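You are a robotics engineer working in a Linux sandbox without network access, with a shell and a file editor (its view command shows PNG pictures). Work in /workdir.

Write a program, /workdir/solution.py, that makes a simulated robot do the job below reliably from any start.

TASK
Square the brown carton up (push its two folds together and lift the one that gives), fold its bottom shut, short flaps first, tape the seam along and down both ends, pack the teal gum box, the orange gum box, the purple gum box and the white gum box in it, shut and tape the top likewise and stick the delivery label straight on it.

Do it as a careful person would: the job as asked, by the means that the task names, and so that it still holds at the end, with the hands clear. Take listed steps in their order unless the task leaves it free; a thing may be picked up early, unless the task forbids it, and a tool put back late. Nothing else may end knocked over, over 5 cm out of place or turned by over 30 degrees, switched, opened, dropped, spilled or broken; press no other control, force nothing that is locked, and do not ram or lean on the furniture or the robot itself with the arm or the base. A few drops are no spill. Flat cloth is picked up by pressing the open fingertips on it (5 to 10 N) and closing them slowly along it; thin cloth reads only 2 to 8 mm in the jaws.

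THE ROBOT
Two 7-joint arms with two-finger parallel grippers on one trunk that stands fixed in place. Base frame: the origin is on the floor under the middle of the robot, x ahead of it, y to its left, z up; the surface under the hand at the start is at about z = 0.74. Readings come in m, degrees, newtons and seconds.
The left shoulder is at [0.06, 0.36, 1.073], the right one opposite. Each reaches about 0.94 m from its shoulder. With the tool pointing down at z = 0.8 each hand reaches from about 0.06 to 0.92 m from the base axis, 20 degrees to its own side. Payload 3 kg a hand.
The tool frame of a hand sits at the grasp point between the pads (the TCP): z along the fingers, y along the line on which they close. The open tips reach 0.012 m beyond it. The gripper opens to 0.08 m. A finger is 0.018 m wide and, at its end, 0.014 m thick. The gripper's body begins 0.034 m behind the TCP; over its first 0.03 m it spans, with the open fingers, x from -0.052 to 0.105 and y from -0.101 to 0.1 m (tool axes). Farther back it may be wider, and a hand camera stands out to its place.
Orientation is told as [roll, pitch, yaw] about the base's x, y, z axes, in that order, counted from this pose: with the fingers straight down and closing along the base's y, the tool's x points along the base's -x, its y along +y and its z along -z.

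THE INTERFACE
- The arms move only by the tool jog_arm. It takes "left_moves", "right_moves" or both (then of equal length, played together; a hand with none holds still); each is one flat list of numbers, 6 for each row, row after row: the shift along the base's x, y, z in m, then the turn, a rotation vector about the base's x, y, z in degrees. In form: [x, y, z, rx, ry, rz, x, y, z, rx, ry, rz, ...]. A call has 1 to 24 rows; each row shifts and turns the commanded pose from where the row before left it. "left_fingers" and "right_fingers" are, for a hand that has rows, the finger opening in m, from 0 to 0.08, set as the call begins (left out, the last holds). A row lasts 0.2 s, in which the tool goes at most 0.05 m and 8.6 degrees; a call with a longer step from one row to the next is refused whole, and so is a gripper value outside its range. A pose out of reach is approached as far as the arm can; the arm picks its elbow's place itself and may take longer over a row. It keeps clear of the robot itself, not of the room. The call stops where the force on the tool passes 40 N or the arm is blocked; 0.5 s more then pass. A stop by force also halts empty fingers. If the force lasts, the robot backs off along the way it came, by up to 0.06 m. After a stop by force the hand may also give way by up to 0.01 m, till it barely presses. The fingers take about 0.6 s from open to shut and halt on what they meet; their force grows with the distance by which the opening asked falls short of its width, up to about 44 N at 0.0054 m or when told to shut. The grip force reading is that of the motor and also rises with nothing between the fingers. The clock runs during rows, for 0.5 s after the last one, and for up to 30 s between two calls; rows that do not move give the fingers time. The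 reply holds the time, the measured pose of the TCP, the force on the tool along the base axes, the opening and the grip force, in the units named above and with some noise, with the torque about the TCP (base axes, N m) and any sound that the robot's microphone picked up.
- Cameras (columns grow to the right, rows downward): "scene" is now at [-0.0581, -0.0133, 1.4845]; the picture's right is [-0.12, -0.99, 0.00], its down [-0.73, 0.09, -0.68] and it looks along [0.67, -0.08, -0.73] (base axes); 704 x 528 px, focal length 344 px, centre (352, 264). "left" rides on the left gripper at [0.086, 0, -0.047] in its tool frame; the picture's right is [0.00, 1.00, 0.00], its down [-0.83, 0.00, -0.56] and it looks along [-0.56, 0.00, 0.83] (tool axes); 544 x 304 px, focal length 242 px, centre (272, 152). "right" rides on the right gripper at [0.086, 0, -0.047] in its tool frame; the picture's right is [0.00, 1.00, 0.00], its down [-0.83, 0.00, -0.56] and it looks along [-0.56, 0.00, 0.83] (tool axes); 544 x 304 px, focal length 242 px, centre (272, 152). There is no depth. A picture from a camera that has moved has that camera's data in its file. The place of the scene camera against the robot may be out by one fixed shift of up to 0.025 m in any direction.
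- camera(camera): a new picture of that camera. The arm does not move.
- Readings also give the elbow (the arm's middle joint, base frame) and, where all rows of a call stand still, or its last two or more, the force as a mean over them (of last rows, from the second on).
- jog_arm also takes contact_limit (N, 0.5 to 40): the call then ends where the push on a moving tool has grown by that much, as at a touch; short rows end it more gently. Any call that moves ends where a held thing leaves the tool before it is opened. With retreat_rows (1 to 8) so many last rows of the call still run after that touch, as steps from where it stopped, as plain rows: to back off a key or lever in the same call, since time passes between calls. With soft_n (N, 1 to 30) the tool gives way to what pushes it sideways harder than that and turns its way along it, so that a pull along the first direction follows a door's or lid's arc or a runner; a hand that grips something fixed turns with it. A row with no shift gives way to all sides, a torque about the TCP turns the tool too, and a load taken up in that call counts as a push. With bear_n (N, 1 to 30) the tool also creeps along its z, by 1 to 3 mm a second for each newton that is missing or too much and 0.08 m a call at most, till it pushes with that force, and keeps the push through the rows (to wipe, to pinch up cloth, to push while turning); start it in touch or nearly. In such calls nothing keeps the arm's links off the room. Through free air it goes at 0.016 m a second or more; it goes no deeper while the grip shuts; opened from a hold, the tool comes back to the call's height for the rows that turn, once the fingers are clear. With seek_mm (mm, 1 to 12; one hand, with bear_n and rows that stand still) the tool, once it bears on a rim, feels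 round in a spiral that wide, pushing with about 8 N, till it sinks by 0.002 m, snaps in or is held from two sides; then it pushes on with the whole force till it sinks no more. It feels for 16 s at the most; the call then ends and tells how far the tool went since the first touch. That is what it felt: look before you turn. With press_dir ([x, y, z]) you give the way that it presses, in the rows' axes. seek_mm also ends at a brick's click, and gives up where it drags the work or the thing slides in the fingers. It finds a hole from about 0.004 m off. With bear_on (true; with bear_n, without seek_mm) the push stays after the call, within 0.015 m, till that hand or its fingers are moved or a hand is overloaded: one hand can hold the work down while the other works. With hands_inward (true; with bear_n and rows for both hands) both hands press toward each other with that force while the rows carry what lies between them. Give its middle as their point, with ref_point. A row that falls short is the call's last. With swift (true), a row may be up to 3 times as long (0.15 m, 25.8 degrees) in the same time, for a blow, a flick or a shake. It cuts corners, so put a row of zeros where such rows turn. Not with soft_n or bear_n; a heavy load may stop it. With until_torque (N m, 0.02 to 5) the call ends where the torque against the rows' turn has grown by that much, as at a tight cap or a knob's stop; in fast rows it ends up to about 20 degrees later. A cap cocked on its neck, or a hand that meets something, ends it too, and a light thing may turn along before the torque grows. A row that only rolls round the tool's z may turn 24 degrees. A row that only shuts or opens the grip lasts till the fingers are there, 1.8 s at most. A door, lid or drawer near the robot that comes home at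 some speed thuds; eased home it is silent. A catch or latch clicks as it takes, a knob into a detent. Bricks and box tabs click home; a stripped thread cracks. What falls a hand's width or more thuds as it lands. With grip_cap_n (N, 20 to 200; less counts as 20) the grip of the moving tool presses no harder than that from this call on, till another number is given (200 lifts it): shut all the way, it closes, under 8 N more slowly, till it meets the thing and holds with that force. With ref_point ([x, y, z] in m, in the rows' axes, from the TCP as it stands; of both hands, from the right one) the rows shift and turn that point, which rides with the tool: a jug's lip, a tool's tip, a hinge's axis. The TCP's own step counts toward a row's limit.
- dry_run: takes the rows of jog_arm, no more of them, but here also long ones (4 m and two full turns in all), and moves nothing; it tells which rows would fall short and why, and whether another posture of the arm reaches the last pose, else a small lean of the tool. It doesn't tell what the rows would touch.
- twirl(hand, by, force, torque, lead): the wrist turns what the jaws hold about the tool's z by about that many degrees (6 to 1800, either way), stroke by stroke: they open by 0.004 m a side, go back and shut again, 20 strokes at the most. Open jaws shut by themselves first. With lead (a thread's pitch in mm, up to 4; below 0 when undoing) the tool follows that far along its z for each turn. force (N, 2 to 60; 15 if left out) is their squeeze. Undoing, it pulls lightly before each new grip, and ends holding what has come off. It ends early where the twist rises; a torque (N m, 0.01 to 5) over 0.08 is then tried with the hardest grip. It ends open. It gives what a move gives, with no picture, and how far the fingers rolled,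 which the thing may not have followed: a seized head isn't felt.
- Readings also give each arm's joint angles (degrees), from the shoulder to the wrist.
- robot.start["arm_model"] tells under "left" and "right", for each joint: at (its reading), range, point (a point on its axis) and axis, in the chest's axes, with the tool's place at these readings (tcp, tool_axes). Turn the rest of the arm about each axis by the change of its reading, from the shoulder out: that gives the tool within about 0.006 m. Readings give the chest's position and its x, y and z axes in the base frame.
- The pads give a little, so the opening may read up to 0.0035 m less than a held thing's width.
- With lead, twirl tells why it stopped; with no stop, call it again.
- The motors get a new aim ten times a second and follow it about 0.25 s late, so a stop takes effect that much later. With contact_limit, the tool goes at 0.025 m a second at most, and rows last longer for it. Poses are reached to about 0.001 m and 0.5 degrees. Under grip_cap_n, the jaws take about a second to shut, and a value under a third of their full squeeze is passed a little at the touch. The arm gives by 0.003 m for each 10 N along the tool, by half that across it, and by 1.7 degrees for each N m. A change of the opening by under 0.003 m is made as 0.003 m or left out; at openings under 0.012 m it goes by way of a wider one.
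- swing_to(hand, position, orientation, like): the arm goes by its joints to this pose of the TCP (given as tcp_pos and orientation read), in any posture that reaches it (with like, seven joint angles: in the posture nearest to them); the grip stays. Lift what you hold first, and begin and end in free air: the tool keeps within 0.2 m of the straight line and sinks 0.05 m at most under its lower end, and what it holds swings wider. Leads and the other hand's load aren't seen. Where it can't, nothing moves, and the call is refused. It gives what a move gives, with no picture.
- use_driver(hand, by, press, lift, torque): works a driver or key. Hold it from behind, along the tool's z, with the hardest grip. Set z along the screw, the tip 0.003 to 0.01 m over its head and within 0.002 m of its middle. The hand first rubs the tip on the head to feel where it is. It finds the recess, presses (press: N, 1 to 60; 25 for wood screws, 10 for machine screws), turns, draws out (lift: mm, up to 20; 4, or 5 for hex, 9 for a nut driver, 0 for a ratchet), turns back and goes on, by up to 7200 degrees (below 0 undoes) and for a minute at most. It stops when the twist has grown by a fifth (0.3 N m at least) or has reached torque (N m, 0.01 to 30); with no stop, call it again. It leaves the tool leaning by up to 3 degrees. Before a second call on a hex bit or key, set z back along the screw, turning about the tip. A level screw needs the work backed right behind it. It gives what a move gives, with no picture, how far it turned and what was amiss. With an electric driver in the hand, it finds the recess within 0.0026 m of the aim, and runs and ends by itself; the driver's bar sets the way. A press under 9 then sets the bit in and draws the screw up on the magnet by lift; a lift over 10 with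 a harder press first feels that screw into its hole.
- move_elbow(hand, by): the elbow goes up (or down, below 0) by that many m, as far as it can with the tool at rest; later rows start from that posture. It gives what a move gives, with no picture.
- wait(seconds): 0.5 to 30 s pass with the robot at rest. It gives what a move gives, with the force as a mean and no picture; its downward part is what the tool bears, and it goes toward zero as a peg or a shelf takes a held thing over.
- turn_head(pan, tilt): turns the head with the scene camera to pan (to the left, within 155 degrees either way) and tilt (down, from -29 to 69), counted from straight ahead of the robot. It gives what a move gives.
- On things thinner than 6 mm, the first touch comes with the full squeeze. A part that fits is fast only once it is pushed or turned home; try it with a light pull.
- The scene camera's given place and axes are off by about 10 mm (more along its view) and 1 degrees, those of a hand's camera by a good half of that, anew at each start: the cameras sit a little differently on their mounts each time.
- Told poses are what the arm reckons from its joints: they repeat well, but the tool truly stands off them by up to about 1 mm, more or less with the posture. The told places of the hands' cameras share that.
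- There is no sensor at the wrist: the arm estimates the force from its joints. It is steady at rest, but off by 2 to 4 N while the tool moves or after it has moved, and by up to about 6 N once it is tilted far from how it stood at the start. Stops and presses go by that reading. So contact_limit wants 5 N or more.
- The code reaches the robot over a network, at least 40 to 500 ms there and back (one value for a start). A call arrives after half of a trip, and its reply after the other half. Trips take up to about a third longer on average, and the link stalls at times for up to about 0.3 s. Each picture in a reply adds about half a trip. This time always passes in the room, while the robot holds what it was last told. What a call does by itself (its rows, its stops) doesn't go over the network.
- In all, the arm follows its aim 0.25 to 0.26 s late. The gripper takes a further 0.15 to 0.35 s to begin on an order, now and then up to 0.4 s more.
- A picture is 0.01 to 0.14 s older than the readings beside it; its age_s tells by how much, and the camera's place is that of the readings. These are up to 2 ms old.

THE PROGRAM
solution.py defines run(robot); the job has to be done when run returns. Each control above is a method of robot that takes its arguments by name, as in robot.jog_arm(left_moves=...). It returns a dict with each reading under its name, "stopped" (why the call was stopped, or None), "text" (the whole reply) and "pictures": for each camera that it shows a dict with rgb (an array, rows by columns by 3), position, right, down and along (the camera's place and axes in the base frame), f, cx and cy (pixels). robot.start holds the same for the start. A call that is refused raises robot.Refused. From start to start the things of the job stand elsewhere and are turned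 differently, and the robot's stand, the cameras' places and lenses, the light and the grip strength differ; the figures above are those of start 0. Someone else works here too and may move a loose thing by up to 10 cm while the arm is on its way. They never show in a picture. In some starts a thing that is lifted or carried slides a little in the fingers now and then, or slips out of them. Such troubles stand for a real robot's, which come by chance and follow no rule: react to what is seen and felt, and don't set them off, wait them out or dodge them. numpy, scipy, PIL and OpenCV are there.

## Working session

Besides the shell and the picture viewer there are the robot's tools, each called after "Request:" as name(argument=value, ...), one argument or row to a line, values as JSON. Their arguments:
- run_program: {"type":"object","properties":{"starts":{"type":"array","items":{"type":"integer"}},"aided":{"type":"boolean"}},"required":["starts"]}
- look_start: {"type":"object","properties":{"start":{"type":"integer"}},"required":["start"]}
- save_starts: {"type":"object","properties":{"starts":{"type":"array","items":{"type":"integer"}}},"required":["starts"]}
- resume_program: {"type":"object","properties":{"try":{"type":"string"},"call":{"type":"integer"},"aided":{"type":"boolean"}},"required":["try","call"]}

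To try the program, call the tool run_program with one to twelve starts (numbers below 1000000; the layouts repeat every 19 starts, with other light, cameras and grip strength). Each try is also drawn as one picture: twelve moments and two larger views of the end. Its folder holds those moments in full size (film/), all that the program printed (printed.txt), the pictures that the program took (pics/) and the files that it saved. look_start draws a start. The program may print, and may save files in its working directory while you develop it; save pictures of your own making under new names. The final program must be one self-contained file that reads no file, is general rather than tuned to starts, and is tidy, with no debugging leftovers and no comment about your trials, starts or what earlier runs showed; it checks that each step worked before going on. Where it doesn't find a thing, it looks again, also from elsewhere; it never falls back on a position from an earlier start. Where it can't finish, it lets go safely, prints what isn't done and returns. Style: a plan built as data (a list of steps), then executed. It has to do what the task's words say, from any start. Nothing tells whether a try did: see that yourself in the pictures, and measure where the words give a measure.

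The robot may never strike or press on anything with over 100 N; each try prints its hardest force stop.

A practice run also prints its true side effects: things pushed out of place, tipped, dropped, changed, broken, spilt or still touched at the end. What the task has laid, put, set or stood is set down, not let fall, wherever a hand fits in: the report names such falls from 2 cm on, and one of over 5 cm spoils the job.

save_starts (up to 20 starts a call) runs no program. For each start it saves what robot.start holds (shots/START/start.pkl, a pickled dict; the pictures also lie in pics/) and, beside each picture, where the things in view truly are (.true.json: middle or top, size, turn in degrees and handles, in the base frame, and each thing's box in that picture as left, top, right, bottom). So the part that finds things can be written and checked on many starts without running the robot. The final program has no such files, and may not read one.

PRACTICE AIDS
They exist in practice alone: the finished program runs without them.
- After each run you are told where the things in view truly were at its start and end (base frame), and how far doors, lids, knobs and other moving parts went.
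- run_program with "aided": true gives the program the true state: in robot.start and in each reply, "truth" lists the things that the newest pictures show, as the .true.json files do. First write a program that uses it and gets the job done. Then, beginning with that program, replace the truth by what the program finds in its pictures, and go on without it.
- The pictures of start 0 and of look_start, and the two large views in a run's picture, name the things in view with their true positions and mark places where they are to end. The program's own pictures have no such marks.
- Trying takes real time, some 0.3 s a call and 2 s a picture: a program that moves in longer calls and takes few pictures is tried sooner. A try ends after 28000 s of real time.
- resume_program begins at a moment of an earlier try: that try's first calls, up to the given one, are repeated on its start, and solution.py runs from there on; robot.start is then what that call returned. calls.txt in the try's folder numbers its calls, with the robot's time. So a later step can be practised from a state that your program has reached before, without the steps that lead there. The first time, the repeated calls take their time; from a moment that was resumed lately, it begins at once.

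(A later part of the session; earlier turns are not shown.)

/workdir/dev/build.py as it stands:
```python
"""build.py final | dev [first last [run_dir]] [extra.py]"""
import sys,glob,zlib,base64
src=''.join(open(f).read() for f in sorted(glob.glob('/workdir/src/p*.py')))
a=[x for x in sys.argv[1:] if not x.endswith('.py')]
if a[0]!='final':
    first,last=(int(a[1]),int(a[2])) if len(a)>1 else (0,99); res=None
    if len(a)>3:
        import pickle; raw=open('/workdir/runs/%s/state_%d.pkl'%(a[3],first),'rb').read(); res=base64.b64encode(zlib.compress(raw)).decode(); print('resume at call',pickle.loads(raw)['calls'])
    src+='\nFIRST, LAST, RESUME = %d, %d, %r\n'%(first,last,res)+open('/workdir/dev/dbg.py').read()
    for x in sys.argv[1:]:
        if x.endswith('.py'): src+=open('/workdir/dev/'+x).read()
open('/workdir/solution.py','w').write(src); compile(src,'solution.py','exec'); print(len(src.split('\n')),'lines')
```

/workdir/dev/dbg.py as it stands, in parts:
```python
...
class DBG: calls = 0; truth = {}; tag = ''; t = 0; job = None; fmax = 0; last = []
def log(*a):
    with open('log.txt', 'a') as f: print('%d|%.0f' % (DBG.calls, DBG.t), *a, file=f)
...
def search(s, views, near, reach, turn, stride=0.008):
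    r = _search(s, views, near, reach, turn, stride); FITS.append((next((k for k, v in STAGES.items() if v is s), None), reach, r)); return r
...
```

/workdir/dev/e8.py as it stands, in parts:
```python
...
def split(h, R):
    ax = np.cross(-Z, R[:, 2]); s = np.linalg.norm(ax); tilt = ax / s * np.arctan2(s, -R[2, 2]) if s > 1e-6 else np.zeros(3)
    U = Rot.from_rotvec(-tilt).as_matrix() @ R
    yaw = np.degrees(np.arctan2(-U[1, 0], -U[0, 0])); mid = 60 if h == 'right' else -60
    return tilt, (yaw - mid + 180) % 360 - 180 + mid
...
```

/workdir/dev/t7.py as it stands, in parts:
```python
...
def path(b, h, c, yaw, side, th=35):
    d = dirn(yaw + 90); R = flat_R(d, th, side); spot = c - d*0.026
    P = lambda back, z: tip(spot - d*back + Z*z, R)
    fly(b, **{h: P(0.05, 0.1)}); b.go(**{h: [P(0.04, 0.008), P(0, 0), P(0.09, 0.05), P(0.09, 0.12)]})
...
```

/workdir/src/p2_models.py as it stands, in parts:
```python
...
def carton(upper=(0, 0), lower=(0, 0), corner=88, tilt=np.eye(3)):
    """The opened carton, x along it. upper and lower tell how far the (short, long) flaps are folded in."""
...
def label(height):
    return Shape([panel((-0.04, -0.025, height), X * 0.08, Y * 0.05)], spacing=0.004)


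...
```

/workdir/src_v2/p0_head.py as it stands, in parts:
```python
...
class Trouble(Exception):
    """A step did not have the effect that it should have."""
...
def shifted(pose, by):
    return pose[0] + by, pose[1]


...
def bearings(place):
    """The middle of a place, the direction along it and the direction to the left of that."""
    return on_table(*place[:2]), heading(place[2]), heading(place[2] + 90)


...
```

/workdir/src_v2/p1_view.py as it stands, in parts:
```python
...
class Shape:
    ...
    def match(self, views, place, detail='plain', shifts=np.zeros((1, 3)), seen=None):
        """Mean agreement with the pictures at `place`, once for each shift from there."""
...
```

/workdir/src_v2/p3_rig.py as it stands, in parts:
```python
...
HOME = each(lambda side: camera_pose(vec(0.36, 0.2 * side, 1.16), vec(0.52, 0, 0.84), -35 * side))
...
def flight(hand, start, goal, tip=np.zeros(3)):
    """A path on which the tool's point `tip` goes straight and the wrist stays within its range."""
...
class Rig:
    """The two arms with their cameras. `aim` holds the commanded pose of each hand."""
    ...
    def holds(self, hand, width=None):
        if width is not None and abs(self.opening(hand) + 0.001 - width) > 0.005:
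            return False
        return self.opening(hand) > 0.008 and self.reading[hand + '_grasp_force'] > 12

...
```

View /workdir/v/m.png

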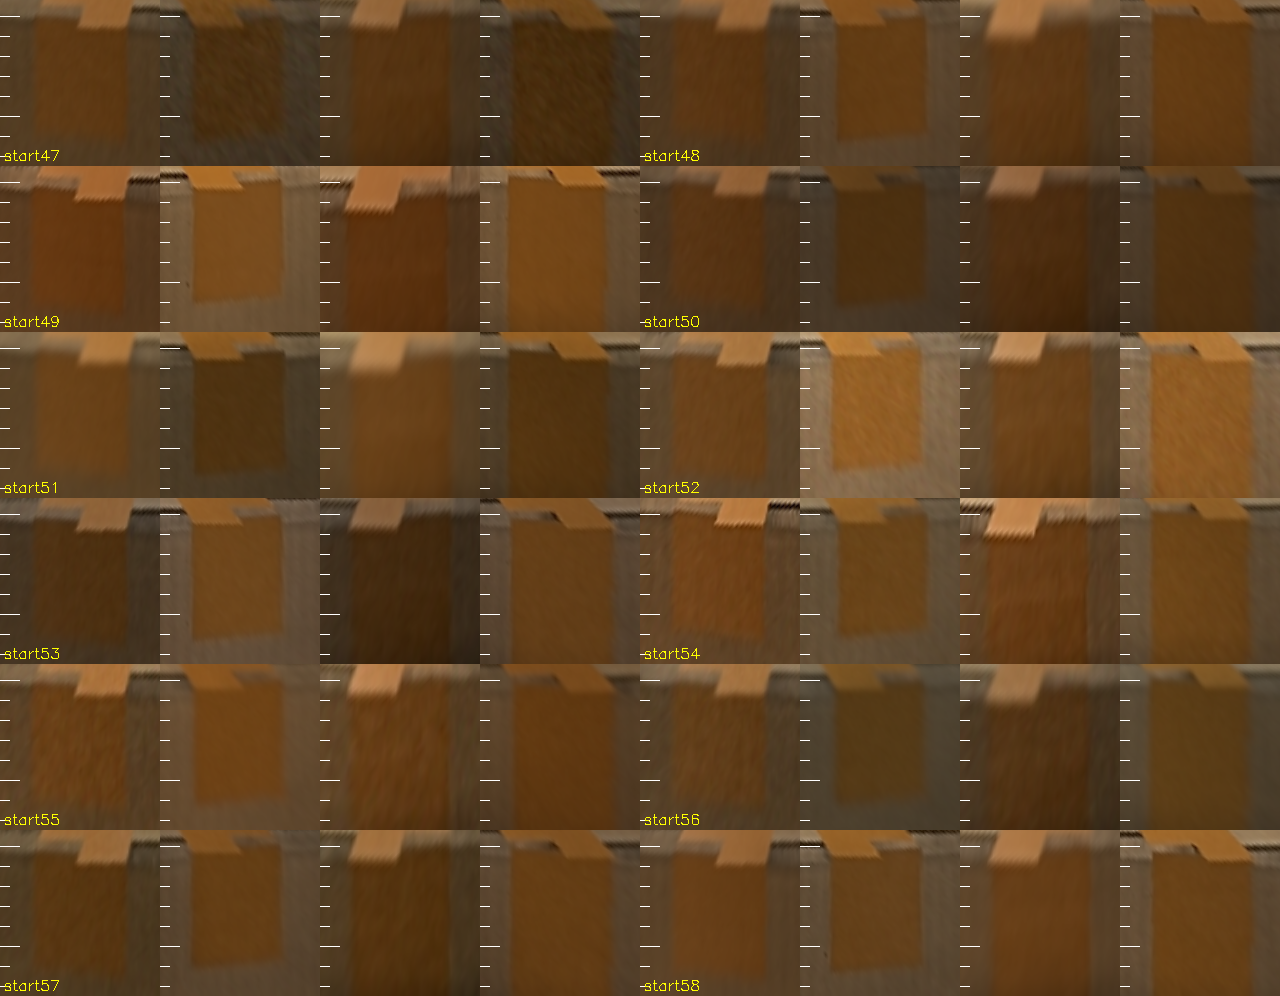

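```bash
cd /workdir/runs; python3 - <<'EOF'
import glob,re,os
n=0
for f in sorted(glob.glob('*/log.txt')):
    r=f.split('/')[0]
    if not os.path.exists(r+'/trace.txt') or int(r[:3])<44: continue
    T={int(l.split()[0]):l for l in open(r+'/trace.txt') if l.strip()}; step=''
    for l in open(f):
        if ' == ' in l: step=l.split('== ')[1].strip()[:16]
        m=re.match(r'(\d+)\|.*stop: stopped in row (\d+) \((\w+) hand\): the held',l)
        if m and 'pack' in step:
            c=int(m[1]); k=1 if m[3]=='left' else 2; prev=max(x for x in T if x<c)
            g=lambda c: re.search(r'\[.*?\]',T[c].split('|')[k])[0]
            print(r,step,'row',m[2],g(prev),'->',g(c))
    n+=sum('== 16' in l for l in open(f))
print(n,'runs reached the last box'); 
EOF
grep -n "gum_box(" ../src/*.py | cut -c1-140; grep -h "pack" 062*/printed.txt | cut -c1-90 | sort | uniq -c
```

```text
060_start36 13 pack the teal row 3 [477, 198, 950] -> [484, 95, 950]
37 runs reached the last box
../src/p2_models.py:60:def gum_box(size, base=0.0):
../src/p2_models.py:103:    place, match = gum_box(box[1]).search(views, box[0], 0.015, 10, 0.005)
../src/p2_models.py:123:            fits = [(*gum_box(size).search(near, vec(*spot[:2], 0), 0.025, 90, 0.005), size) for size in BOX_RESTS]
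     11 The carton is packed, taped and labelled.
      1 pack the orange gum box: stopped in row 4 (left hand): the held thing left the tool; the c
      1 pack the purple gum box: stopped in row 3 (left hand): the held thing left the tool; the c
      1 pack the purple gum box: stopped in row 8 (left hand): the held thing left the tool; the c
      1 pack the purple gum box: the grip is not as wide as it should be
      1 pack the purple gum box: the purple gum box was not where it should be
      1 pack the white gum box: stopped in row 4 (left hand): the held thing left the tool; the co
      3 pack the white gum box: the grip is not as wide as it should be
      3 pack the white gum box: the white gum box was not where it should be
```

```bash
cd /workdir/dev; cat > x13.py <<'EOF'
_move, _fly = Rig.move, Rig.fly
INJ = {}
def plan_inj():
    if not INJ:
        rng = np.random.default_rng(int(abs(DBG.job.label[0]) * 1e7) % 100000)
        INJ.update(box=int(rng.integers(13, 17)), d=float(rng.choice([0.075, 0.055, 0.035, 0.0])), gun=int(rng.choice([8, 19])), row=int(rng.integers(2, 6))); log('INJ', INJ)
def move(s, paths, *a, **k):
    g = paths.get('left')
    if DBG.tag in (13, 14, 15, 16) and isinstance(g, tuple) and s.holds('left') and abs(g[0][2] - .95) < .002 and abs(g[0][1] - DBG.job.carton[1]) < .02:
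        plan_inj()
        if INJ['box'] == DBG.tag:
            INJ['box'] = None; across = bearings(DBG.job.carton)[2]
            _move(s, {'left': shifted(g, across * (INJ['d'] + .05))})
            _move(s, {'left': shifted(g, across * max(0, INJ['d'] - .03))}, 0.025, jaws=0.06, rest=3); raise Trouble('injected box slip')
    return _move(s, paths, *a, **k)
def fly(s, goals, *a, **k):
    if DBG.tag in (8, 19) and len(goals) == 2 and goals['left'] is HOME['left'] and s.holds('right'):
        plan_inj()
        if INJ['gun'] == DBG.tag:
            INJ['gun'] = None; P = {h: flight(h, s.aim[h], g) for h, g in goals.items()}; n = INJ['row']
            _move(s, {h: p[:n] for h, p in P.items()}, 0.049, 8.5)
            _move(s, {'right': P['right'][n]}, 0.049, 8.5, jaws=0.08, rest=3); raise Trouble('injected gun slip')
    return _fly(s, goals, *a, **k)
Rig.move, Rig.fly = move, fly
EOF
python3 build.py dev x13.py; cat S
```

```text
1904 lines
#!/bin/bash
# summary of the last batch (or $1): only unusual lines
cd /workdir/runs; n=${1:-$(ls | tail -1 | cut -c1-3)}; date +%T
for d in ${n}_*; do echo "## $d"; grep -E "TROUBLE|REFUSED|force |! |\*|Trace|Error|END|LABEL|DROP|TAPE" $d/log.txt | grep -v "stop:" | sed -E 's/; the commanded.*//; s/, /,/g; s/ \| C\[.*//' | cut -c1-${2:-150}; done
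```

Request:
run_program(
  starts=[0,1,2,4,5,6,7,8,9,10],
  aided=true,
)

```text
start 0: the program ran to its end; ended at 620 s after 317 calls; force stops 0; side effects: none; picture: runs/065_start0/film.png
truly, at the start (base frame, m): brown carton middle [0.54, -0.164, 0.742], turned -136.0 degrees; teal gum box middle [0.566, 0.025, 0.758], turned -92.0 degrees; brown carton inside top [0.511, -0.134, 0.806], turned -136.0 degrees; orange gum box middle [0.506, 0.109, 0.758], turned -76.0 degrees; purple gum box middle [0.671, 0.003, 0.758], turned -151.0 degrees; white gum box middle [0.635, 0.112, 0.758], turned -17.0 degrees; delivery label middle [0.764, 0.11, 0.815], turned -96.0 degrees; brown carton left top flap middle [0.617, -0.195, 0.748], turned to 0.0 degrees (shut 90.0, open 0.0); brown carton left wall middle [0.564, -0.141, 0.748], turned to 2.0 degrees (shut 90.0, open 0.0); brown carton front top flap middle [0.596, -0.221, 0.742], turned to 0.0 degrees (shut 90.0, open 0.0); brown carton back wall middle [0.451, -0.251, 0.75], turned to 178.0 degrees (shut 90.0, open 0.0); brown carton back top flap middle [0.507, -0.308, 0.75], turned to 0.0 degrees (shut 90.0, open 0.0); brown carton left bottom flap middle [0.51, -0.087, 0.748], turned to 0.0 degrees (shut 90.0, open 0.0); brown carton front bottom flap middle [0.484, -0.107, 0.742], turned to 0.0 degrees (shut 90.0, open 0.0); brown carton back bottom flap middle [0.395, -0.194, 0.75], turned to 0.0 degrees (shut 90.0, open 0.0); white lead middle [0.591, 0.28, 0.743]
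truly, at the end (base frame, m): brown carton middle [0.524, 0.064, 0.851], turned -175.0 degrees; teal gum box middle [0.461, 0.59, 0.758], turned 180.0 degrees; brown carton inside top [0.53, 0.0, 0.894], turned -175.0 degrees; orange gum box middle [0.461, 0.489, 0.758], turned 180.0 degrees; purple gum box middle [0.461, 0.288, 0.758], turned 90.0 degrees; white gum box middle [0.46, 0.39, 0.758], turned -91.0 degrees; delivery label middle [0.764, 0.11, 0.815], turned -96.0 degrees; brown carton left bottom flap middle [0.592, 0.007, 0.895], turned to 90.9 degrees (shut 90.0, open 0.0); brown carton right bottom flap middle [0.463, -0.008, 0.895], turned to 91.4 degrees (shut 90.0, open 0.0); brown carton front bottom flap middle [0.527, 0.032, 0.899], turned to 90.4 degrees (shut 90.0, open 0.0); brown carton left wall middle [0.624, 0.008, 0.851], turned to 86.9 degrees (shut 90.0, open 0.0); brown carton right wall middle [0.431, -0.01, 0.851], turned to 86.9 degrees (shut 90.0, open 0.0); brown carton back bottom flap middle [0.527, -0.033, 0.899], turned to 90.5 degrees (shut 90.0, open 0.0); brown carton back wall middle [0.53, -0.065, 0.851], turned to 93.1 degrees (shut 90.0, open 0.0); brown carton left top flap middle [0.624, 0.008, 0.775], turned to 0.0 degrees (shut 90.0, open 0.0); brown carton right top flap middle [0.431, -0.01, 0.775], turned to -0.0 degrees (shut 90.0, open 0.0)
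truly, parts that move: brown carton left top flap turns from 90 (shut) to 0 (open) degrees: 0 at the start, 0 to 0 on the way, 0 at the end; brown carton left wall turns from 90 (shut) to 0 (open) degrees: 2 at the start, 2 to 135 on the way, 86.9 at the end; brown carton front top flap turns from 90 (shut) to 0 (open) degrees: 0 at the start, -0.3 to 1.5 on the way, -0.3 at the end; brown carton back wall turns from 90 (shut) to 0 (open) degrees: 178 at the start, 45 to 178 on the way, 93.1 at the end; brown carton back top flap turns from 90 (shut) to 0 (open) degrees: 0 at the start, 0 to 1.3 on the way, 1.3 at the end; brown carton left bottom flap turns from 90 (shut) to 0 (open) degrees: 0 at the start, 0 to 150.5 on the way, 90.9 at the end; brown carton front bottom flap turns from 90 (shut) to 0 (open) degrees: 0 at the start, -1.1 to 90.4 on the way, 90.4 at the end; brown carton back bottom flap turns from 90 (shut) to 0 (open) degrees: 0 at the start, 0 to 90.5 on the way, 90.5 at the end
tape the bottom: stopped in row 11 (right hand): the held thing left the tool; the commanded pose is now the measured one
tape the bottom: no hand can get at the thing
tape the bottom: no hand can get at the thing
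tape the bottom: no hand can get at the thing
tape the bottom: no hand can get at the thing
tape the bottom: no hand can get at the thing
tape the bottom: no hand can get at the thing
tape the bottom: no hand can get at the thing
Not done: tape the bottom; put the tape gun back; tip it on end; tip it on its bottom; spread the long top flaps; pack the teal gum box; pack the orange gum box; pack the purple gum box; pack the white gum box; fold the short top flaps; fold the long top flaps; tape the top; make way to the label; stick the label on

start 1: the program ran to its end; ended at 1114 s after 539 calls; force stops 0; side effects: none; picture: runs/065_start1/film.png
truly, at the start (base frame, m): brown carton middle [0.737, -0.069, 0.742], turned -105.0 degrees; teal gum box middle [0.686, 0.171, 0.758], turned 138.0 degrees; brown carton inside top [0.697, -0.058, 0.806], turned -105.0 degrees; orange gum box middle [0.575, 0.024, 0.758], turned 177.0 degrees; purple gum box middle [0.804, 0.109, 0.758], turned -92.0 degrees; white gum box middle [0.53, 0.203, 0.758], turned 27.0 degrees; delivery label middle [0.881, 0.177, 0.815], turned -82.0 degrees; brown carton back bottom flap middle [0.627, -0.168, 0.75], turned to 0.0 degrees (shut 90.0, open 0.0); brown carton back wall middle [0.704, -0.189, 0.75], turned to 178.0 degrees (shut 90.0, open 0.0); brown carton front bottom flap middle [0.66, -0.048, 0.742], turned to 0.0 degrees (shut 90.0, open 0.0); brown carton left bottom flap middle [0.672, -0.017, 0.748], turned to 0.0 degrees (shut 90.0, open 0.0); brown carton left wall middle [0.746, -0.037, 0.748], turned to 2.0 degrees (shut 90.0, open 0.0); brown carton back top flap middle [0.782, -0.211, 0.75], turned to 0.0 degrees (shut 90.0, open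 0.0); red tape gun middle [0.652, -0.373, 0.769], turned -22.0 degrees; brown carton front top flap middle [0.815, -0.09, 0.742], turned to 0.0 degrees (shut 90.0, open 0.0); brown carton left top flap middle [0.819, -0.058, 0.748], turned to 0.0 degrees (shut 90.0, open 0.0)
truly, at the end (base frame, m): brown carton middle [0.506, -0.032, 0.79], turned 6.0 degrees; delivery label middle [0.517, -0.063, 0.84], turned -82.0 degrees; brown carton left top flap middle [0.451, -0.101, 0.834], turned to 89.8 degrees (shut 90.0, open 0.0); brown carton back top flap middle [0.522, -0.128, 0.838], turned to 90.1 degrees (shut 90.0, open 0.0); brown carton front top flap middle [0.509, -0.064, 0.838], turned to 90.2 degrees (shut 90.0, open 0.0); brown carton right top flap middle [0.58, -0.091, 0.834], turned to 89.8 degrees (shut 90.0, open 0.0); brown carton left wall middle [0.419, -0.106, 0.79], turned to 86.9 degrees (shut 90.0, open 0.0); brown carton back wall middle [0.525, -0.159, 0.79], turned to 93.1 degrees (shut 90.0, open 0.0); brown carton right wall middle [0.612, -0.086, 0.79], turned to 86.9 degrees (shut 90.0, open 0.0)
truly, parts that move: brown carton back bottom flap turns from 90 (shut) to 0 (open) degrees: 0 at the start, 0 to 90.4 on the way, 90 at the end; brown carton back wall turns from 90 (shut) to 0 (open) degrees: 178 at the start, 45 to 178 on the way, 93.1 at the end; brown carton front bottom flap turns from 90 (shut) to 0 (open) degrees: 0 at the start, -1.2 to 90.4 on the way, 90 at the end; brown carton left bottom flap turns from 90 (shut) to 0 (open) degrees: 0 at the start, 0 to 150.5 on the way, 89.6 at the end; brown carton left wall turns from 90 (shut) to 0 (open) degrees: 2 at the start, 2 to 135 on the way, 86.9 at the end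; brown carton back top flap turns from 90 (shut) to 0 (open) degrees: 0 at the start, -96.8 to 90.4 on the way, 90.1 at the end; brown carton front top flap turns from 90 (shut) to 0 (open) degrees: 0 at the start, -97.6 to 90.4 on the way, 90.2 at the end; brown carton left top flap turns from 90 (shut) to 0 (open) degrees: 0 at the start, 0 to 98.7 on the way, 89.8 at the end
pack the white gum box: injected box slip
tape the top: injected gun slip
The carton is packed, taped and labelled.

start 2: the program ran to its end; ended at 1867 s after 1030 calls; force stops 3, the hardest at 40 N; side effects: none; picture: runs/065_start2/film.png
truly, at the start (base frame, m): brown carton middle [0.573, -0.233, 0.742], turned -72.0 degrees; teal gum box middle [0.547, -0.037, 0.758], turned -77.0 degrees; brown carton inside top [0.533, -0.247, 0.806], turned -72.0 degrees; orange gum box middle [0.577, 0.066, 0.758], turned -73.0 degrees; purple gum box middle [0.667, -0.026, 0.758], turned -2.0 degrees; white gum box middle [0.454, 0.108, 0.758], turned 173.0 degrees; delivery label middle [0.742, 0.001, 0.815], turned -86.0 degrees; brown carton left bottom flap middle [0.491, -0.226, 0.748], turned to 0.0 degrees (shut 90.0, open 0.0); brown carton front bottom flap middle [0.497, -0.259, 0.742], turned to 0.0 degrees (shut 90.0, open 0.0); brown carton left wall middle [0.563, -0.202, 0.748], turned to 2.0 degrees (shut 90.0, open 0.0); brown carton back bottom flap middle [0.537, -0.377, 0.75], turned to 0.0 degrees (shut 90.0, open 0.0); brown carton back wall middle [0.613, -0.352, 0.75], turned to 178.0 degrees (shut 90.0, open 0.0); brown carton left top flap middle [0.635, -0.178, 0.748], turned to 0.0 degrees (shut 90.0, open 0.0); brown carton front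 top flap middle [0.649, -0.208, 0.742], turned to 0.0 degrees (shut 90.0, open 0.0); brown carton back top flap middle [0.689, -0.326, 0.75], turned to 0.0 degrees (shut 90.0, open 0.0); white lead middle [0.591, 0.23, 0.743]
truly, at the end (base frame, m): brown carton middle [0.509, -0.13, 0.79], turned 5.0 degrees; delivery label middle [0.518, -0.162, 0.84], turned -85.0 degrees; brown carton left top flap middle [0.453, -0.198, 0.834], turned to 89.9 degrees (shut 90.0, open 0.0); brown carton front top flap middle [0.512, -0.162, 0.838], turned to 90.2 degrees (shut 90.0, open 0.0); brown carton back top flap middle [0.524, -0.226, 0.838], turned to 90.1 degrees (shut 90.0, open 0.0); brown carton right top flap middle [0.583, -0.189, 0.834], turned to 89.9 degrees (shut 90.0, open 0.0); brown carton left wall middle [0.422, -0.202, 0.79], turned to 86.9 degrees (shut 90.0, open 0.0); brown carton back wall middle [0.527, -0.257, 0.79], turned to 93.1 degrees (shut 90.0, open 0.0); brown carton right wall middle [0.615, -0.185, 0.79], turned to 86.9 degrees (shut 90.0, open 0.0); white lead middle [0.591, 0.23, 0.743]
truly, parts that move: brown carton left bottom flap turns from 90 (shut) to 0 (open) degrees: 0 at the start, 0 to 149.1 on the way, 89.6 at the end; brown carton front bottom flap turns from 90 (shut) to 0 (open) degrees: 0 at the start, -1.2 to 90.4 on the way, 90 at the end; brown carton left wall turns from 90 (shut) to 0 (open) degrees: 2 at the start, 2 to 135 on the way, 86.9 at the end; brown carton back bottom flap turns from 90 (shut) to 0 (open) degrees: 0 at the start, 0 to 90.4 on the way, 90 at the end; brown carton back wall turns from 90 (shut) to 0 (open) degrees: 178 at the start, 45 to 178 on the way, 93.1 at the end; brown carton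 left top flap turns from 90 (shut) to 0 (open) degrees: 0 at the start, 0 to 99.8 on the way, 89.9 at the end; brown carton front top flap turns from 90 (shut) to 0 (open) degrees: 0 at the start, -97.1 to 90.4 on the way, 90.2 at the end; brown carton back top flap turns from 90 (shut) to 0 (open) degrees: 0 at the start, -98 to 90.4 on the way, 90.1 at the end
set the gum boxes aside: the grip is not as wide as it should be
set the gum boxes aside: the orange gum box was not where it should be
pack the white gum box: injected box slip
tape the top: injected gun slip
put the tape gun back: the tape gun is not back in its place
put the tape gun back: the tape gun is not back in its place
put the tape gun back: the tape gun is not back in its place
put the tape gun back: the tape gun is not back in its place
The carton is packed, taped and labelled.

start 4: the program ran to its end; ended at 1235 s after 609 calls; force stops 1, the hardest at 40 N; side effects: none; picture: runs/065_start4/film.png
truly, at the start (base frame, m): brown carton middle [0.622, -0.096, 0.742], turned -106.0 degrees; teal gum box middle [0.517, 0.108, 0.758], turned 154.0 degrees; brown carton inside top [0.581, -0.084, 0.806], turned -106.0 degrees; orange gum box middle [0.676, 0.205, 0.758], turned -84.0 degrees; purple gum box middle [0.789, 0.27, 0.758], turned -179.0 degrees; white gum box middle [0.729, 0.065, 0.758], turned -96.0 degrees; delivery label middle [0.799, 0.151, 0.815], turned -91.0 degrees; brown carton back top flap middle [0.663, -0.238, 0.75], turned to 0.0 degrees (shut 90.0, open 0.0); brown carton back wall middle [0.587, -0.215, 0.75], turned to 178.0 degrees (shut 90.0, open 0.0); white lead middle [0.641, 0.38, 0.743]; brown carton back bottom flap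 middle [0.51, -0.193, 0.75], turned to 0.0 degrees (shut 90.0, open 0.0); red tape gun middle [0.695, -0.445, 0.769], turned 9.0 degrees; brown carton front top flap middle [0.699, -0.118, 0.742], turned to 0.0 degrees (shut 90.0, open 0.0); brown carton left top flap middle [0.704, -0.086, 0.748], turned to 0.0 degrees (shut 90.0, open 0.0); brown carton left wall middle [0.631, -0.064, 0.748], turned to 2.0 degrees (shut 90.0, open 0.0); brown carton front bottom flap middle [0.545, -0.073, 0.742], turned to 0.0 degrees (shut 90.0, open 0.0)
truly, at the end (base frame, m): brown carton middle [0.509, -0.035, 0.79], turned 5.0 degrees; delivery label middle [0.519, -0.064, 0.84], turned -83.0 degrees; brown carton left top flap middle [0.454, -0.103, 0.834], turned to 89.8 degrees (shut 90.0, open 0.0); brown carton back top flap middle [0.525, -0.13, 0.838], turned to 90.1 degrees (shut 90.0, open 0.0); brown carton front top flap middle [0.512, -0.066, 0.838], turned to 90.2 degrees (shut 90.0, open 0.0); brown carton right top flap middle [0.583, -0.094, 0.834], turned to 89.8 degrees (shut 90.0, open 0.0); brown carton left wall middle [0.422, -0.108, 0.79], turned to 86.9 degrees (shut 90.0, open 0.0); brown carton back wall middle [0.528, -0.162, 0.79], turned to 93.1 degrees (shut 90.0, open 0.0); brown carton right wall middle [0.615, -0.089, 0.79], turned to 86.9 degrees (shut 90.0, open 0.0)
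truly, parts that move: brown carton back top flap turns from 90 (shut) to 0 (open) degrees: 0 at the start, -97.1 to 90.4 on the way, 90.1 at the end; brown carton back wall turns from 90 (shut) to 0 (open) degrees: 178 at the start, 45 to 178 on the way, 93.1 at the end; brown carton back bottom flap turns from 90 (shut) to 0 (open) degrees: 0 at the start, 0 to 90.4 on the way, 90 at the end; brown carton front top flap turns from 90 (shut) to 0 (open) degrees: 0 at the start, -97.4 to 90.4 on the way, 90.2 at the end; brown carton left top flap turns from 90 (shut) to 0 (open) degrees: 0 at the start, 0 to 93.5 on the way, 89.8 at the end; brown carton left wall turns from 90 (shut) to 0 (open) degrees: 2 at the start, 2 to 135 on the way, 86.9 at the end; brown carton front bottom flap turns from 90 (shut) to 0 (open) degrees: 0 at the start, -1.2 to 90.4 on the way, 90 at the end; brown carton left bottom flap turns from 90 (shut) to 0 (open) degrees: 0 at the start, 0 to 149.6 on the way, 89.6 at the end
set the gum boxes aside: stopped in row 13 (left hand): the held thing left the tool; the commanded pose is now the measured one
set the gum boxes aside: the orange gum box was not where it should be
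tape the bottom: injected gun slip
pack the purple gum box: injected box slip
The carton is packed, taped and labelled.

start 5: the program ran to its end; ended at 1403 s after 675 calls; force stops 0; side effects: small box teal was dropped, not set down; picture: runs/065_start5/film.png
truly, at the start (base frame, m): brown carton middle [0.613, 0.023, 0.742], turned -119.0 degrees; teal gum box middle [0.517, 0.208, 0.758], turned 47.0 degrees; brown carton inside top [0.577, 0.044, 0.806], turned -119.0 degrees; orange gum box middle [0.694, 0.181, 0.758], turned -90.0 degrees; purple gum box middle [0.793, 0.1, 0.758], turned 126.0 degrees; white gum box middle [0.677, 0.281, 0.758], turned 6.0 degrees; delivery label middle [0.875, 0.169, 0.815], turned -82.0 degrees; brown carton back top flap middle [0.622, -0.125, 0.75], turned to 0.0 degrees (shut 90.0, open 0.0); brown carton back wall middle [0.552, -0.086, 0.75], turned to 178.0 degrees (shut 90.0, open 0.0); brown carton back bottom flap middle [0.482, -0.047, 0.75], turned to 0.0 degrees (shut 90.0, open 0.0); brown carton front top flap middle [0.683, -0.016, 0.742], turned to 0.0 degrees (shut 90.0, open 0.0); white lead middle [0.691, 0.38, 0.743]; brown carton left top flap middle [0.696, 0.014, 0.748], turned to 0.0 degrees (shut 90.0, open 0.0); brown carton left wall middle [0.629, 0.051, 0.748], turned to 2.0 degrees (shut 90.0, open 0.0); brown carton front bottom flap middle [0.544, 0.062, 0.742], turned to 0.0 degrees (shut 90.0, open 0.0); brown carton left bottom flap middle [0.563, 0.089, 0.748], turned to 0.0 degrees (shut 90.0, open 0.0)
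truly, at the end (base frame, m): brown carton middle [0.511, -0.032, 0.79], turned 5.0 degrees; delivery label middle [0.517, -0.064, 0.84], turned -84.0 degrees; brown carton left top flap middle [0.454, -0.1, 0.834], turned to 89.8 degrees (shut 90.0, open 0.0); brown carton back top flap middle [0.525, -0.128, 0.838], turned to 90.1 degrees (shut 90.0, open 0.0); brown carton front top flap middle [0.513, -0.064, 0.838], turned to 90.2 degrees (shut 90.0, open 0.0); brown carton left wall middle [0.422, -0.104, 0.79], turned to 87.0 degrees (shut 90.0, open 0.0); brown carton back wall middle [0.527, -0.16, 0.79], turned to 93.0 degrees (shut 90.0, open 0.0); brown carton right wall middle [0.616, -0.088, 0.79], turned to 87.0 degrees (shut 90.0, open 0.0)
truly, parts that move: brown carton back top flap turns from 90 (shut) to 0 (open) degrees: 0 at the start, -96.1 to 90.4 on the way, 90.1 at the end; brown carton back wall turns from 90 (shut) to 0 (open) degrees: 178 at the start, 45 to 178 on the way, 93 at the end; brown carton back bottom flap turns from 90 (shut) to 0 (open) degrees: 0 at the start, 0 to 90.4 on the way, 90 at the end; brown carton front top flap turns from 90 (shut) to 0 (open) degrees: 0 at the start, -97.7 to 90.4 on the way, 90.2 at the end; brown carton left top flap turns from 90 (shut) to 0 (open) degrees: 0 at the start, 0 to 98.6 on the way, 89.8 at the end; brown carton left wall turns from 90 (shut) to 0 (open) degrees: 2 at the start, 2 to 135 on the way, 87 at the end; brown carton front bottom flap turns from 90 (shut) to 0 (open) degrees: 0 at the start, -1.2 to 90.4 on the way, 90 at the end; brown carton left bottom flap turns from 90 (shut) to 0 (open) degrees: 0 at the start, 0 to 150.7 on the way, 89.6 at the end
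set the gum boxes aside: stopped in row 3 (left hand): the held thing left the tool; the commanded pose is now the measured one
tape the bottom: stopped in row 11 (right hand): the held thing left the tool; the commanded pose is now the measured one
tape the bottom: stopped in row 6 (right hand): the held thing left the tool; the commanded pose is now the measured one
pack the teal gum box: stopped in row 3 (left hand): the held thing left the tool; the commanded pose is now the measured one
pack the teal gum box: injected box slip
tape the top: injected gun slip
put the tape gun back: stopped in row 6 (right hand): the held thing left the tool; the commanded pose is now the measured one
put the tape gun back: stopped in row 24 (left hand): the held thing left the tool; the commanded pose is now the measured one
put the tape gun back: stopped in row 2 (right hand): the held thing left the tool; the commanded pose is now the measured one
The carton is packed, taped and labelled.

start 6: the program ran to its end; ended at 1245 s after 633 calls; force stops 0; side effects: none; picture: runs/065_start6/film.png
truly, at the start (base frame, m): brown carton middle [0.704, -0.144, 0.742], turned -103.0 degrees; teal gum box middle [0.708, 0.083, 0.758], turned 81.0 degrees; brown carton inside top [0.663, -0.134, 0.806], turned -103.0 degrees; orange gum box middle [0.496, 0.069, 0.758], turned -84.0 degrees; purple gum box middle [0.712, 0.011, 0.758], turned -98.0 degrees; white gum box middle [0.639, 0.164, 0.758], turned -178.0 degrees; delivery label middle [0.814, 0.112, 0.815], turned -88.0 degrees; brown carton back bottom flap middle [0.597, -0.247, 0.75], turned to 0.0 degrees (shut 90.0, open 0.0); brown carton back wall middle [0.675, -0.266, 0.75], turned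 to 178.0 degrees (shut 90.0, open 0.0); brown carton back top flap middle [0.753, -0.284, 0.75], turned to 0.0 degrees (shut 90.0, open 0.0); brown carton front bottom flap middle [0.626, -0.126, 0.742], turned to 0.0 degrees (shut 90.0, open 0.0); white lead middle [0.641, 0.28, 0.743]; red tape gun middle [0.658, -0.509, 0.769], turned -8.0 degrees; brown carton left bottom flap middle [0.637, -0.095, 0.748], turned to 0.0 degrees (shut 90.0, open 0.0); brown carton left wall middle [0.711, -0.112, 0.748], turned to 2.0 degrees (shut 90.0, open 0.0); brown carton front top flap middle [0.782, -0.163, 0.742], turned to 0.0 degrees (shut 90.0, open 0.0)
truly, at the end (base frame, m): brown carton middle [0.511, -0.033, 0.79], turned 5.0 degrees; delivery label middle [0.518, -0.063, 0.84], turned -85.0 degrees; brown carton left top flap middle [0.455, -0.101, 0.834], turned to 89.9 degrees (shut 90.0, open 0.0); brown carton back top flap middle [0.526, -0.129, 0.838], turned to 90.1 degrees (shut 90.0, open 0.0); brown carton front top flap middle [0.514, -0.065, 0.838], turned to 90.2 degrees (shut 90.0, open 0.0); brown carton left wall middle [0.423, -0.105, 0.79], turned to 86.9 degrees (shut 90.0, open 0.0); brown carton back wall middle [0.528, -0.161, 0.79], turned to 93.1 degrees (shut 90.0, open 0.0); brown carton right wall middle [0.616, -0.089, 0.79], turned to 86.9 degrees (shut 90.0, open 0.0)
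truly, parts that move: brown carton back bottom flap turns from 90 (shut) to 0 (open) degrees: 0 at the start, 0 to 90.4 on the way, 90 at the end; brown carton back wall turns from 90 (shut) to 0 (open) degrees: 178 at the start, 45 to 178 on the way, 93.1 at the end; brown carton back top flap turns from 90 (shut) to 0 (open) degrees: 0 at the start, -96.3 to 90.4 on the way, 90.1 at the end; brown carton front bottom flap turns from 90 (shut) to 0 (open) degrees: 0 at the start, -1.1 to 90.4 on the way, 90 at the end; brown carton left bottom flap turns from 90 (shut) to 0 (open) degrees: 0 at the start, 0 to 150.5 on the way, 89.6 at the end; brown carton left wall turns from 90 (shut) to 0 (open) degrees: 2 at the start, 2 to 135 on the way, 86.9 at the end; brown carton front top flap turns from 90 (shut) to 0 (open) degrees: 0 at the start, -97.8 to 90.4 on the way, 90.2 at the end; brown carton right bottom flap turns from 90 (shut) to 0 (open) degrees: -0 at the start, -0 to 150 on the way, 89.7 at the end
tape the bottom: injected gun slip
pack the white gum box: stopped in row 3 (left hand): the held thing left the tool; the commanded pose is now the measured one
pack the white gum box: injected box slip
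The carton is packed, taped and labelled.

start 7: the program ran to its end; ended at 1146 s after 593 calls; force stops 0; side effects: small box orange was dropped, not set down; picture: runs/065_start7/film.png
truly, at the start (base frame, m): brown carton middle [0.758, -0.235, 0.742], turned -96.0 degrees; teal gum box middle [0.571, -0.01, 0.758], turned 108.0 degrees; brown carton inside top [0.716, -0.231, 0.806], turned -96.0 degrees; orange gum box middle [0.714, 0.061, 0.758], turned -96.0 degrees; purple gum box middle [0.68, -0.017, 0.758], turned -100.0 degrees; white gum box middle [0.815, -0.075, 0.758], turned 12.0 degrees; delivery label middle [0.877, -0.003, 0.815], turned -89.0 degrees; brown carton back bottom flap middle [0.666, -0.351, 0.75], turned to 0.0 degrees (shut 90.0, open 0.0); brown carton front bottom flap middle [0.679, -0.227, 0.742], turned to 0.0 degrees (shut 90.0, open 0.0); brown carton back wall middle [0.745, -0.36, 0.75], turned to 178.0 degrees (shut 90.0, open 0.0); brown carton left bottom flap middle [0.686, -0.195, 0.748], turned to 0.0 degrees (shut 90.0, open 0.0); red tape gun middle [0.663, -0.548, 0.769], turned -6.0 degrees; brown carton left wall middle [0.762, -0.203, 0.748], turned to 2.0 degrees (shut 90.0, open 0.0); brown carton back top flap middle [0.825, -0.368, 0.75], turned to 0.0 degrees (shut 90.0, open 0.0); white lead middle [0.691, 0.23, 0.743]; white plug middle [0.809, 0.182, 0.746], turned -90.0 degrees
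truly, at the end (base frame, m): brown carton middle [0.513, -0.137, 0.79], turned 4.0 degrees; delivery label middle [0.515, -0.169, 0.84], turned -85.0 degrees; brown carton left top flap middle [0.456, -0.204, 0.834], turned to 89.9 degrees (shut 90.0, open 0.0); brown carton front top flap middle [0.515, -0.169, 0.838], turned to 90.2 degrees (shut 90.0, open 0.0); brown carton back top flap middle [0.526, -0.233, 0.838], turned to 90.1 degrees (shut 90.0, open 0.0); brown carton right top flap middle [0.585, -0.197, 0.834], turned to 89.9 degrees (shut 90.0, open 0.0); brown carton left wall middle [0.424, -0.208, 0.79], turned to 87.2 degrees (shut 90.0, open 0.0); brown carton back wall middle [0.528, -0.265, 0.79], turned to 92.8 degrees (shut 90.0, open 0.0); brown carton right wall middle [0.617, -0.193, 0.79], turned to 87.2 degrees (shut 90.0, open 0.0)
truly, parts that move: brown carton back bottom flap turns from 90 (shut) to 0 (open) degrees: 0 at the start, 0 to 90.4 on the way, 90 at the end; brown carton front bottom flap turns from 90 (shut) to 0 (open) degrees: 0 at the start, -1.1 to 90.4 on the way, 90 at the end; brown carton back wall turns from 90 (shut) to 0 (open) degrees: 178 at the start, 45 to 178 on the way, 92.8 at the end; brown carton left bottom flap turns from 90 (shut) to 0 (open) degrees: 0 at the start, 0 to 149.7 on the way, 89.6 at the end; brown carton left wall turns from 90 (shut) to 0 (open) degrees: 2 at the start, 2 to 135 on the way, 87.2 at the end; brown carton back top flap turns from 90 (shut) to 0 (open) degrees: 0 at the start, -96.5 to 90.4 on the way, 90.1 at the end; brown carton right bottom flap turns from 90 (shut) to 0 (open) degrees: -0 at the start, -0 to 148.1 on the way, 89.7 at the end; brown carton left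 top flap turns from 90 (shut) to 0 (open) degrees: 0 at the start, 0 to 98.6 on the way, 89.9 at the end
set the gum boxes aside: stopped in row 3 (left hand): the held thing left the tool; the commanded pose is now the measured one
set the gum boxes aside: stopped in row 3 (left hand): the held thing left the tool; the commanded pose is now the measured one
pack the orange gum box: stopped in row 3 (left hand): the held thing left the tool; the commanded pose is now the measured one
pack the orange gum box: injected box slip
tape the top: injected gun slip
put the tape gun back: stopped in row 4 (right hand): the held thing left the tool; the commanded pose is now the measured one
The carton is packed, taped and labelled.

start 8: the program ran to its end; ended at 1210 s after 570 calls; force stops 0; side effects: small box orange was dropped, not set down; picture: runs/065_start8/film.png
truly, at the start (base frame, m): brown carton middle [0.56, -0.08, 0.742], turned -108.0 degrees; teal gum box middle [0.518, 0.084, 0.758], turned 106.0 degrees; brown carton inside top [0.519, -0.068, 0.806], turned -108.0 degrees; orange gum box middle [0.451, 0.195, 0.758], turned 159.0 degrees; purple gum box middle [0.747, 0.006, 0.758], turned 32.0 degrees; white gum box middle [0.561, 0.202, 0.758], turned 20.0 degrees; delivery label middle [0.668, 0.177, 0.815], turned -79.0 degrees; white lead middle [0.591, 0.38, 0.743]; brown carton back wall middle [0.522, -0.199, 0.75], turned to 178.0 degrees (shut 90.0, open 0.0); brown carton back top flap middle [0.598, -0.224, 0.75], turned to 0.0 degrees (shut 90.0, open 0.0); white plug middle [0.709, 0.332, 0.746], turned -90.0 degrees; label feeder middle [0.71, 0.185, 0.777], turned -79.0 degrees; brown carton back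 bottom flap middle [0.445, -0.175, 0.75], turned to 0.0 degrees (shut 90.0, open 0.0); white plug middle [0.709, 0.428, 0.746], turned -90.0 degrees; brown carton front top flap middle [0.636, -0.105, 0.742], turned to 0.0 degrees (shut 90.0, open 0.0); brown carton left wall middle [0.569, -0.049, 0.748], turned to 2.0 degrees (shut 90.0, open 0.0)
truly, at the end (base frame, m): brown carton middle [0.511, -0.033, 0.79], turned 4.0 degrees; delivery label middle [0.518, -0.064, 0.84], turned -85.0 degrees; brown carton left top flap middle [0.454, -0.1, 0.834], turned to 89.9 degrees (shut 90.0, open 0.0); brown carton back top flap middle [0.525, -0.129, 0.838], turned to 90.1 degrees (shut 90.0, open 0.0); brown carton front top flap middle [0.514, -0.065, 0.838], turned to 90.2 degrees (shut 90.0, open 0.0); brown carton left wall middle [0.423, -0.104, 0.79], turned to 86.9 degrees (shut 90.0, open 0.0); brown carton back wall middle [0.527, -0.161, 0.79], turned to 93.1 degrees (shut 90.0, open 0.0); brown carton right wall middle [0.616, -0.09, 0.79], turned to 86.9 degrees (shut 90.0, open 0.0); label feeder middle [0.71, 0.185, 0.777], turned -79.0 degrees
truly, parts that move: brown carton back wall turns from 90 (shut) to 0 (open) degrees: 178 at the start, 45 to 178 on the way, 93.1 at the end; brown carton back top flap turns from 90 (shut) to 0 (open) degrees: 0 at the start, -97 to 90.4 on the way, 90.1 at the end; brown carton back bottom flap turns from 90 (shut) to 0 (open) degrees: 0 at the start, 0 to 90.4 on the way, 90 at the end; brown carton front top flap turns from 90 (shut) to 0 (open) degrees: 0 at the start, -97 to 90.4 on the way, 90.2 at the end; brown carton left wall turns from 90 (shut) to 0 (open) degrees: 2 at the start, 2 to 135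 on the way, 86.9 at the end; brown carton front bottom flap turns from 90 (shut) to 0 (open) degrees: 0 at the start, -1.3 to 90.4 on the way, 90 at the end; brown carton left bottom flap turns from 90 (shut) to 0 (open) degrees: 0 at the start, 0 to 148.9 on the way, 89.6 at the end; brown carton left top flap turns from 90 (shut) to 0 (open) degrees: 0 at the start, 0 to 99.3 on the way, 89.9 at the end
tape the bottom: injected gun slip
pack the orange gum box: injected box slip
The carton is packed, taped and labelled.

start 9: the program ran to its end; ended at 1204 s after 611 calls; force stops 0; side effects: small box teal was dropped, not set down; picture: runs/065_start9/film.png
truly, at the start (base frame, m): teal gum box middle [0.691, 0.133, 0.758], turned -77.0 degrees; brown carton inside top [0.726, -0.16, 0.806], turned 151.0 degrees; orange gum box middle [0.641, 0.238, 0.758], turned 3.0 degrees; purple gum box middle [0.718, 0.045, 0.758], turned 126.0 degrees; white gum box middle [0.792, 0.189, 0.758], turned 115.0 degrees; delivery label middle [0.89, 0.16, 0.815], turned -63.0 degrees; brown carton back top flap middle [0.557, -0.207, 0.75], turned to 0.0 degrees (shut 90.0, open 0.0); brown carton back wall middle [0.596, -0.137, 0.75], turned to 178.0 degrees (shut 90.0, open 0.0); brown carton right bottom flap middle [0.604, -0.054, 0.744], turned to -0.0 degrees (shut 90.0, open 0.0); brown carton back bottom flap middle [0.635, -0.066, 0.75], turned to 0.0 degrees (shut 90.0, open 0.0); brown carton front top flap middle [0.667, -0.267, 0.742], turned to 0.0 degrees (shut 90.0, open 0.0); brown carton left top flap middle [0.697, -0.279, 0.748], turned to 0.0 degrees (shut 90.0, open 0.0); brown carton left wall middle [0.734, -0.212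, 0.748], turned to 2.0 degrees (shut 90.0, open 0.0); white lead middle [0.691, 0.38, 0.743]; brown carton front bottom flap middle [0.744, -0.127, 0.742], turned to 0.0 degrees (shut 90.0, open 0.0); red tape gun middle [0.672, -0.393, 0.769], turned -6.0 degrees
truly, at the end (base frame, m): brown carton middle [0.51, -0.032, 0.79], turned 5.0 degrees; delivery label middle [0.518, -0.062, 0.84], turned -83.0 degrees; brown carton left top flap middle [0.455, -0.1, 0.834], turned to 89.9 degrees (shut 90.0, open 0.0); brown carton back top flap middle [0.526, -0.128, 0.838], turned to 90.1 degrees (shut 90.0, open 0.0); brown carton front top flap middle [0.513, -0.064, 0.838], turned to 90.2 degrees (shut 90.0, open 0.0); brown carton right top flap middle [0.584, -0.091, 0.834], turned to 89.9 degrees (shut 90.0, open 0.0); brown carton left wall middle [0.423, -0.105, 0.79], turned to 86.9 degrees (shut 90.0, open 0.0); brown carton back wall middle [0.528, -0.159, 0.79], turned to 93.1 degrees (shut 90.0, open 0.0); brown carton right wall middle [0.616, -0.087, 0.79], turned to 86.9 degrees (shut 90.0, open 0.0)
truly, parts that move: brown carton back top flap turns from 90 (shut) to 0 (open) degrees: 0 at the start, -97.9 to 90.4 on the way, 90.1 at the end; brown carton back wall turns from 90 (shut) to 0 (open) degrees: 178 at the start, 45 to 178 on the way, 93.1 at the end; brown carton right bottom flap turns from 90 (shut) to 0 (open) degrees: -0 at the start, -0 to 151.5 on the way, 89.7 at the end; brown carton back bottom flap turns from 90 (shut) to 0 (open) degrees: 0 at the start, 0 to 90.4 on the way, 90 at the end; brown carton front top flap turns from 90 (shut) to 0 (open) degrees: 0 at the start, -96.4 to 90.4 on the way, 90.2 at the end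; brown carton left top flap turns from 90 (shut) to 0 (open) degrees: 0 at the start, 0 to 99.2 on the way, 89.9 at the end; brown carton left wall turns from 90 (shut) to 0 (open) degrees: 2 at the start, 2 to 135 on the way, 86.9 at the end; brown carton front bottom flap turns from 90 (shut) to 0 (open) degrees: 0 at the start, -1.1 to 90.4 on the way, 90.1 at the end
set the gum boxes aside: stopped in row 19 (left hand): the held thing left the tool; the commanded pose is now the measured one
set the gum boxes aside: the teal gum box was not where it should be
tape the bottom: injected gun slip
pack the teal gum box: injected box slip
The carton is packed, taped and labelled.

start 10: the program ran to its end; ended at 1329 s after 608 calls; force stops 0; side effects: none; picture: runs/065_start10/film.png
truly, at the start (base frame, m): brown carton middle [0.681, -0.236, 0.742], turned -87.0 degrees; teal gum box middle [0.611, -0.035, 0.758], turned 137.0 degrees; brown carton inside top [0.639, -0.238, 0.806], turned -87.0 degrees; orange gum box middle [0.476, -0.154, 0.758], turned -167.0 degrees; purple gum box middle [0.728, -0.063, 0.758], turned 32.0 degrees; white gum box middle [0.702, 0.04, 0.758], turned 87.0 degrees; delivery label middle [0.795, 0.062, 0.815], turned -86.0 degrees; brown carton back bottom flap middle [0.606, -0.364, 0.75], turned to 0.0 degrees (shut 90.0, open 0.0); brown carton back wall middle [0.686, -0.361, 0.75], turned to 178.0 degrees (shut 90.0, open 0.0); brown carton front bottom flap middle [0.601, -0.239, 0.742], turned to 0.0 degrees (shut 90.0, open 0.0); brown carton left bottom flap middle [0.603, -0.207, 0.748], turned to 0.0 degrees (shut 90.0, open 0.0); brown carton left wall middle [0.679, -0.203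, 0.748], turned to 2.0 degrees (shut 90.0, open 0.0); brown carton back top flap middle [0.766, -0.357, 0.75], turned to 0.0 degrees (shut 90.0, open 0.0); brown carton front top flap middle [0.761, -0.232, 0.742], turned to 0.0 degrees (shut 90.0, open 0.0); brown carton left top flap middle [0.755, -0.2, 0.748], turned to 0.0 degrees (shut 90.0, open 0.0); white lead middle [0.641, 0.23, 0.743]
truly, at the end (base frame, m): brown carton middle [0.514, -0.07, 0.79], turned 4.0 degrees; delivery label middle [0.521, -0.1, 0.84], turned -85.0 degrees; brown carton left top flap middle [0.457, -0.137, 0.834], turned to 89.9 degrees (shut 90.0, open 0.0); brown carton front top flap middle [0.516, -0.102, 0.838], turned to 90.2 degrees (shut 90.0, open 0.0); brown carton back top flap middle [0.528, -0.166, 0.838], turned to 90.1 degrees (shut 90.0, open 0.0); brown carton right top flap middle [0.587, -0.13, 0.834], turned to 89.9 degrees (shut 90.0, open 0.0); brown carton left wall middle [0.426, -0.141, 0.79], turned to 87.0 degrees (shut 90.0, open 0.0); brown carton back wall middle [0.53, -0.197, 0.79], turned to 93.0 degrees (shut 90.0, open 0.0); brown carton right wall middle [0.619, -0.126, 0.79], turned to 87.0 degrees (shut 90.0, open 0.0); white lead middle [0.641, 0.23, 0.743]
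truly, parts that move: brown carton back bottom flap turns from 90 (shut) to 0 (open) degrees: 0 at the start, 0 to 90.4 on the way, 90 at the end; brown carton back wall turns from 90 (shut) to 0 (open) degrees: 178 at the start, 45 to 178 on the way, 93 at the end; brown carton front bottom flap turns from 90 (shut) to 0 (open) degrees: 0 at the start, -1.2 to 90.4 on the way, 90 at the end; brown carton left bottom flap turns from 90 (shut) to 0 (open) degrees: 0 at the start, 0 to 150.1 on the way, 89.6 at the end; brown carton left wall turns from 90 (shut) to 0 (open) degrees: 2 at the start, 2 to 135 on the way, 87 at the end; brown carton back top flap turns from 90 (shut) to 0 (open) degrees: 0 at the start, -96.5 to 90.4 on the way, 90.1 at the end; brown carton front top flap turns from 90 (shut) to 0 (open) degrees: 0 at the start, -97.2 to 90.4 on the way, 90.2 at the end; brown carton left top flap turns from 90 (shut) to 0 (open) degrees: 0 at the start, 0 to 94.1 on the way, 89.9 at the end
set the gum boxes aside: the fingers met something on the way down
set the gum boxes aside: the orange gum box was not where it should be
set the gum boxes aside: stopped in row 19 (left hand): the held thing left the tool; the commanded pose is now the measured one
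set the gum boxes aside: the teal gum box was not where it should be
pack the purple gum box: injected box slip
tape the top: injected gun slip
The carton is packed, taped and labelled.
```

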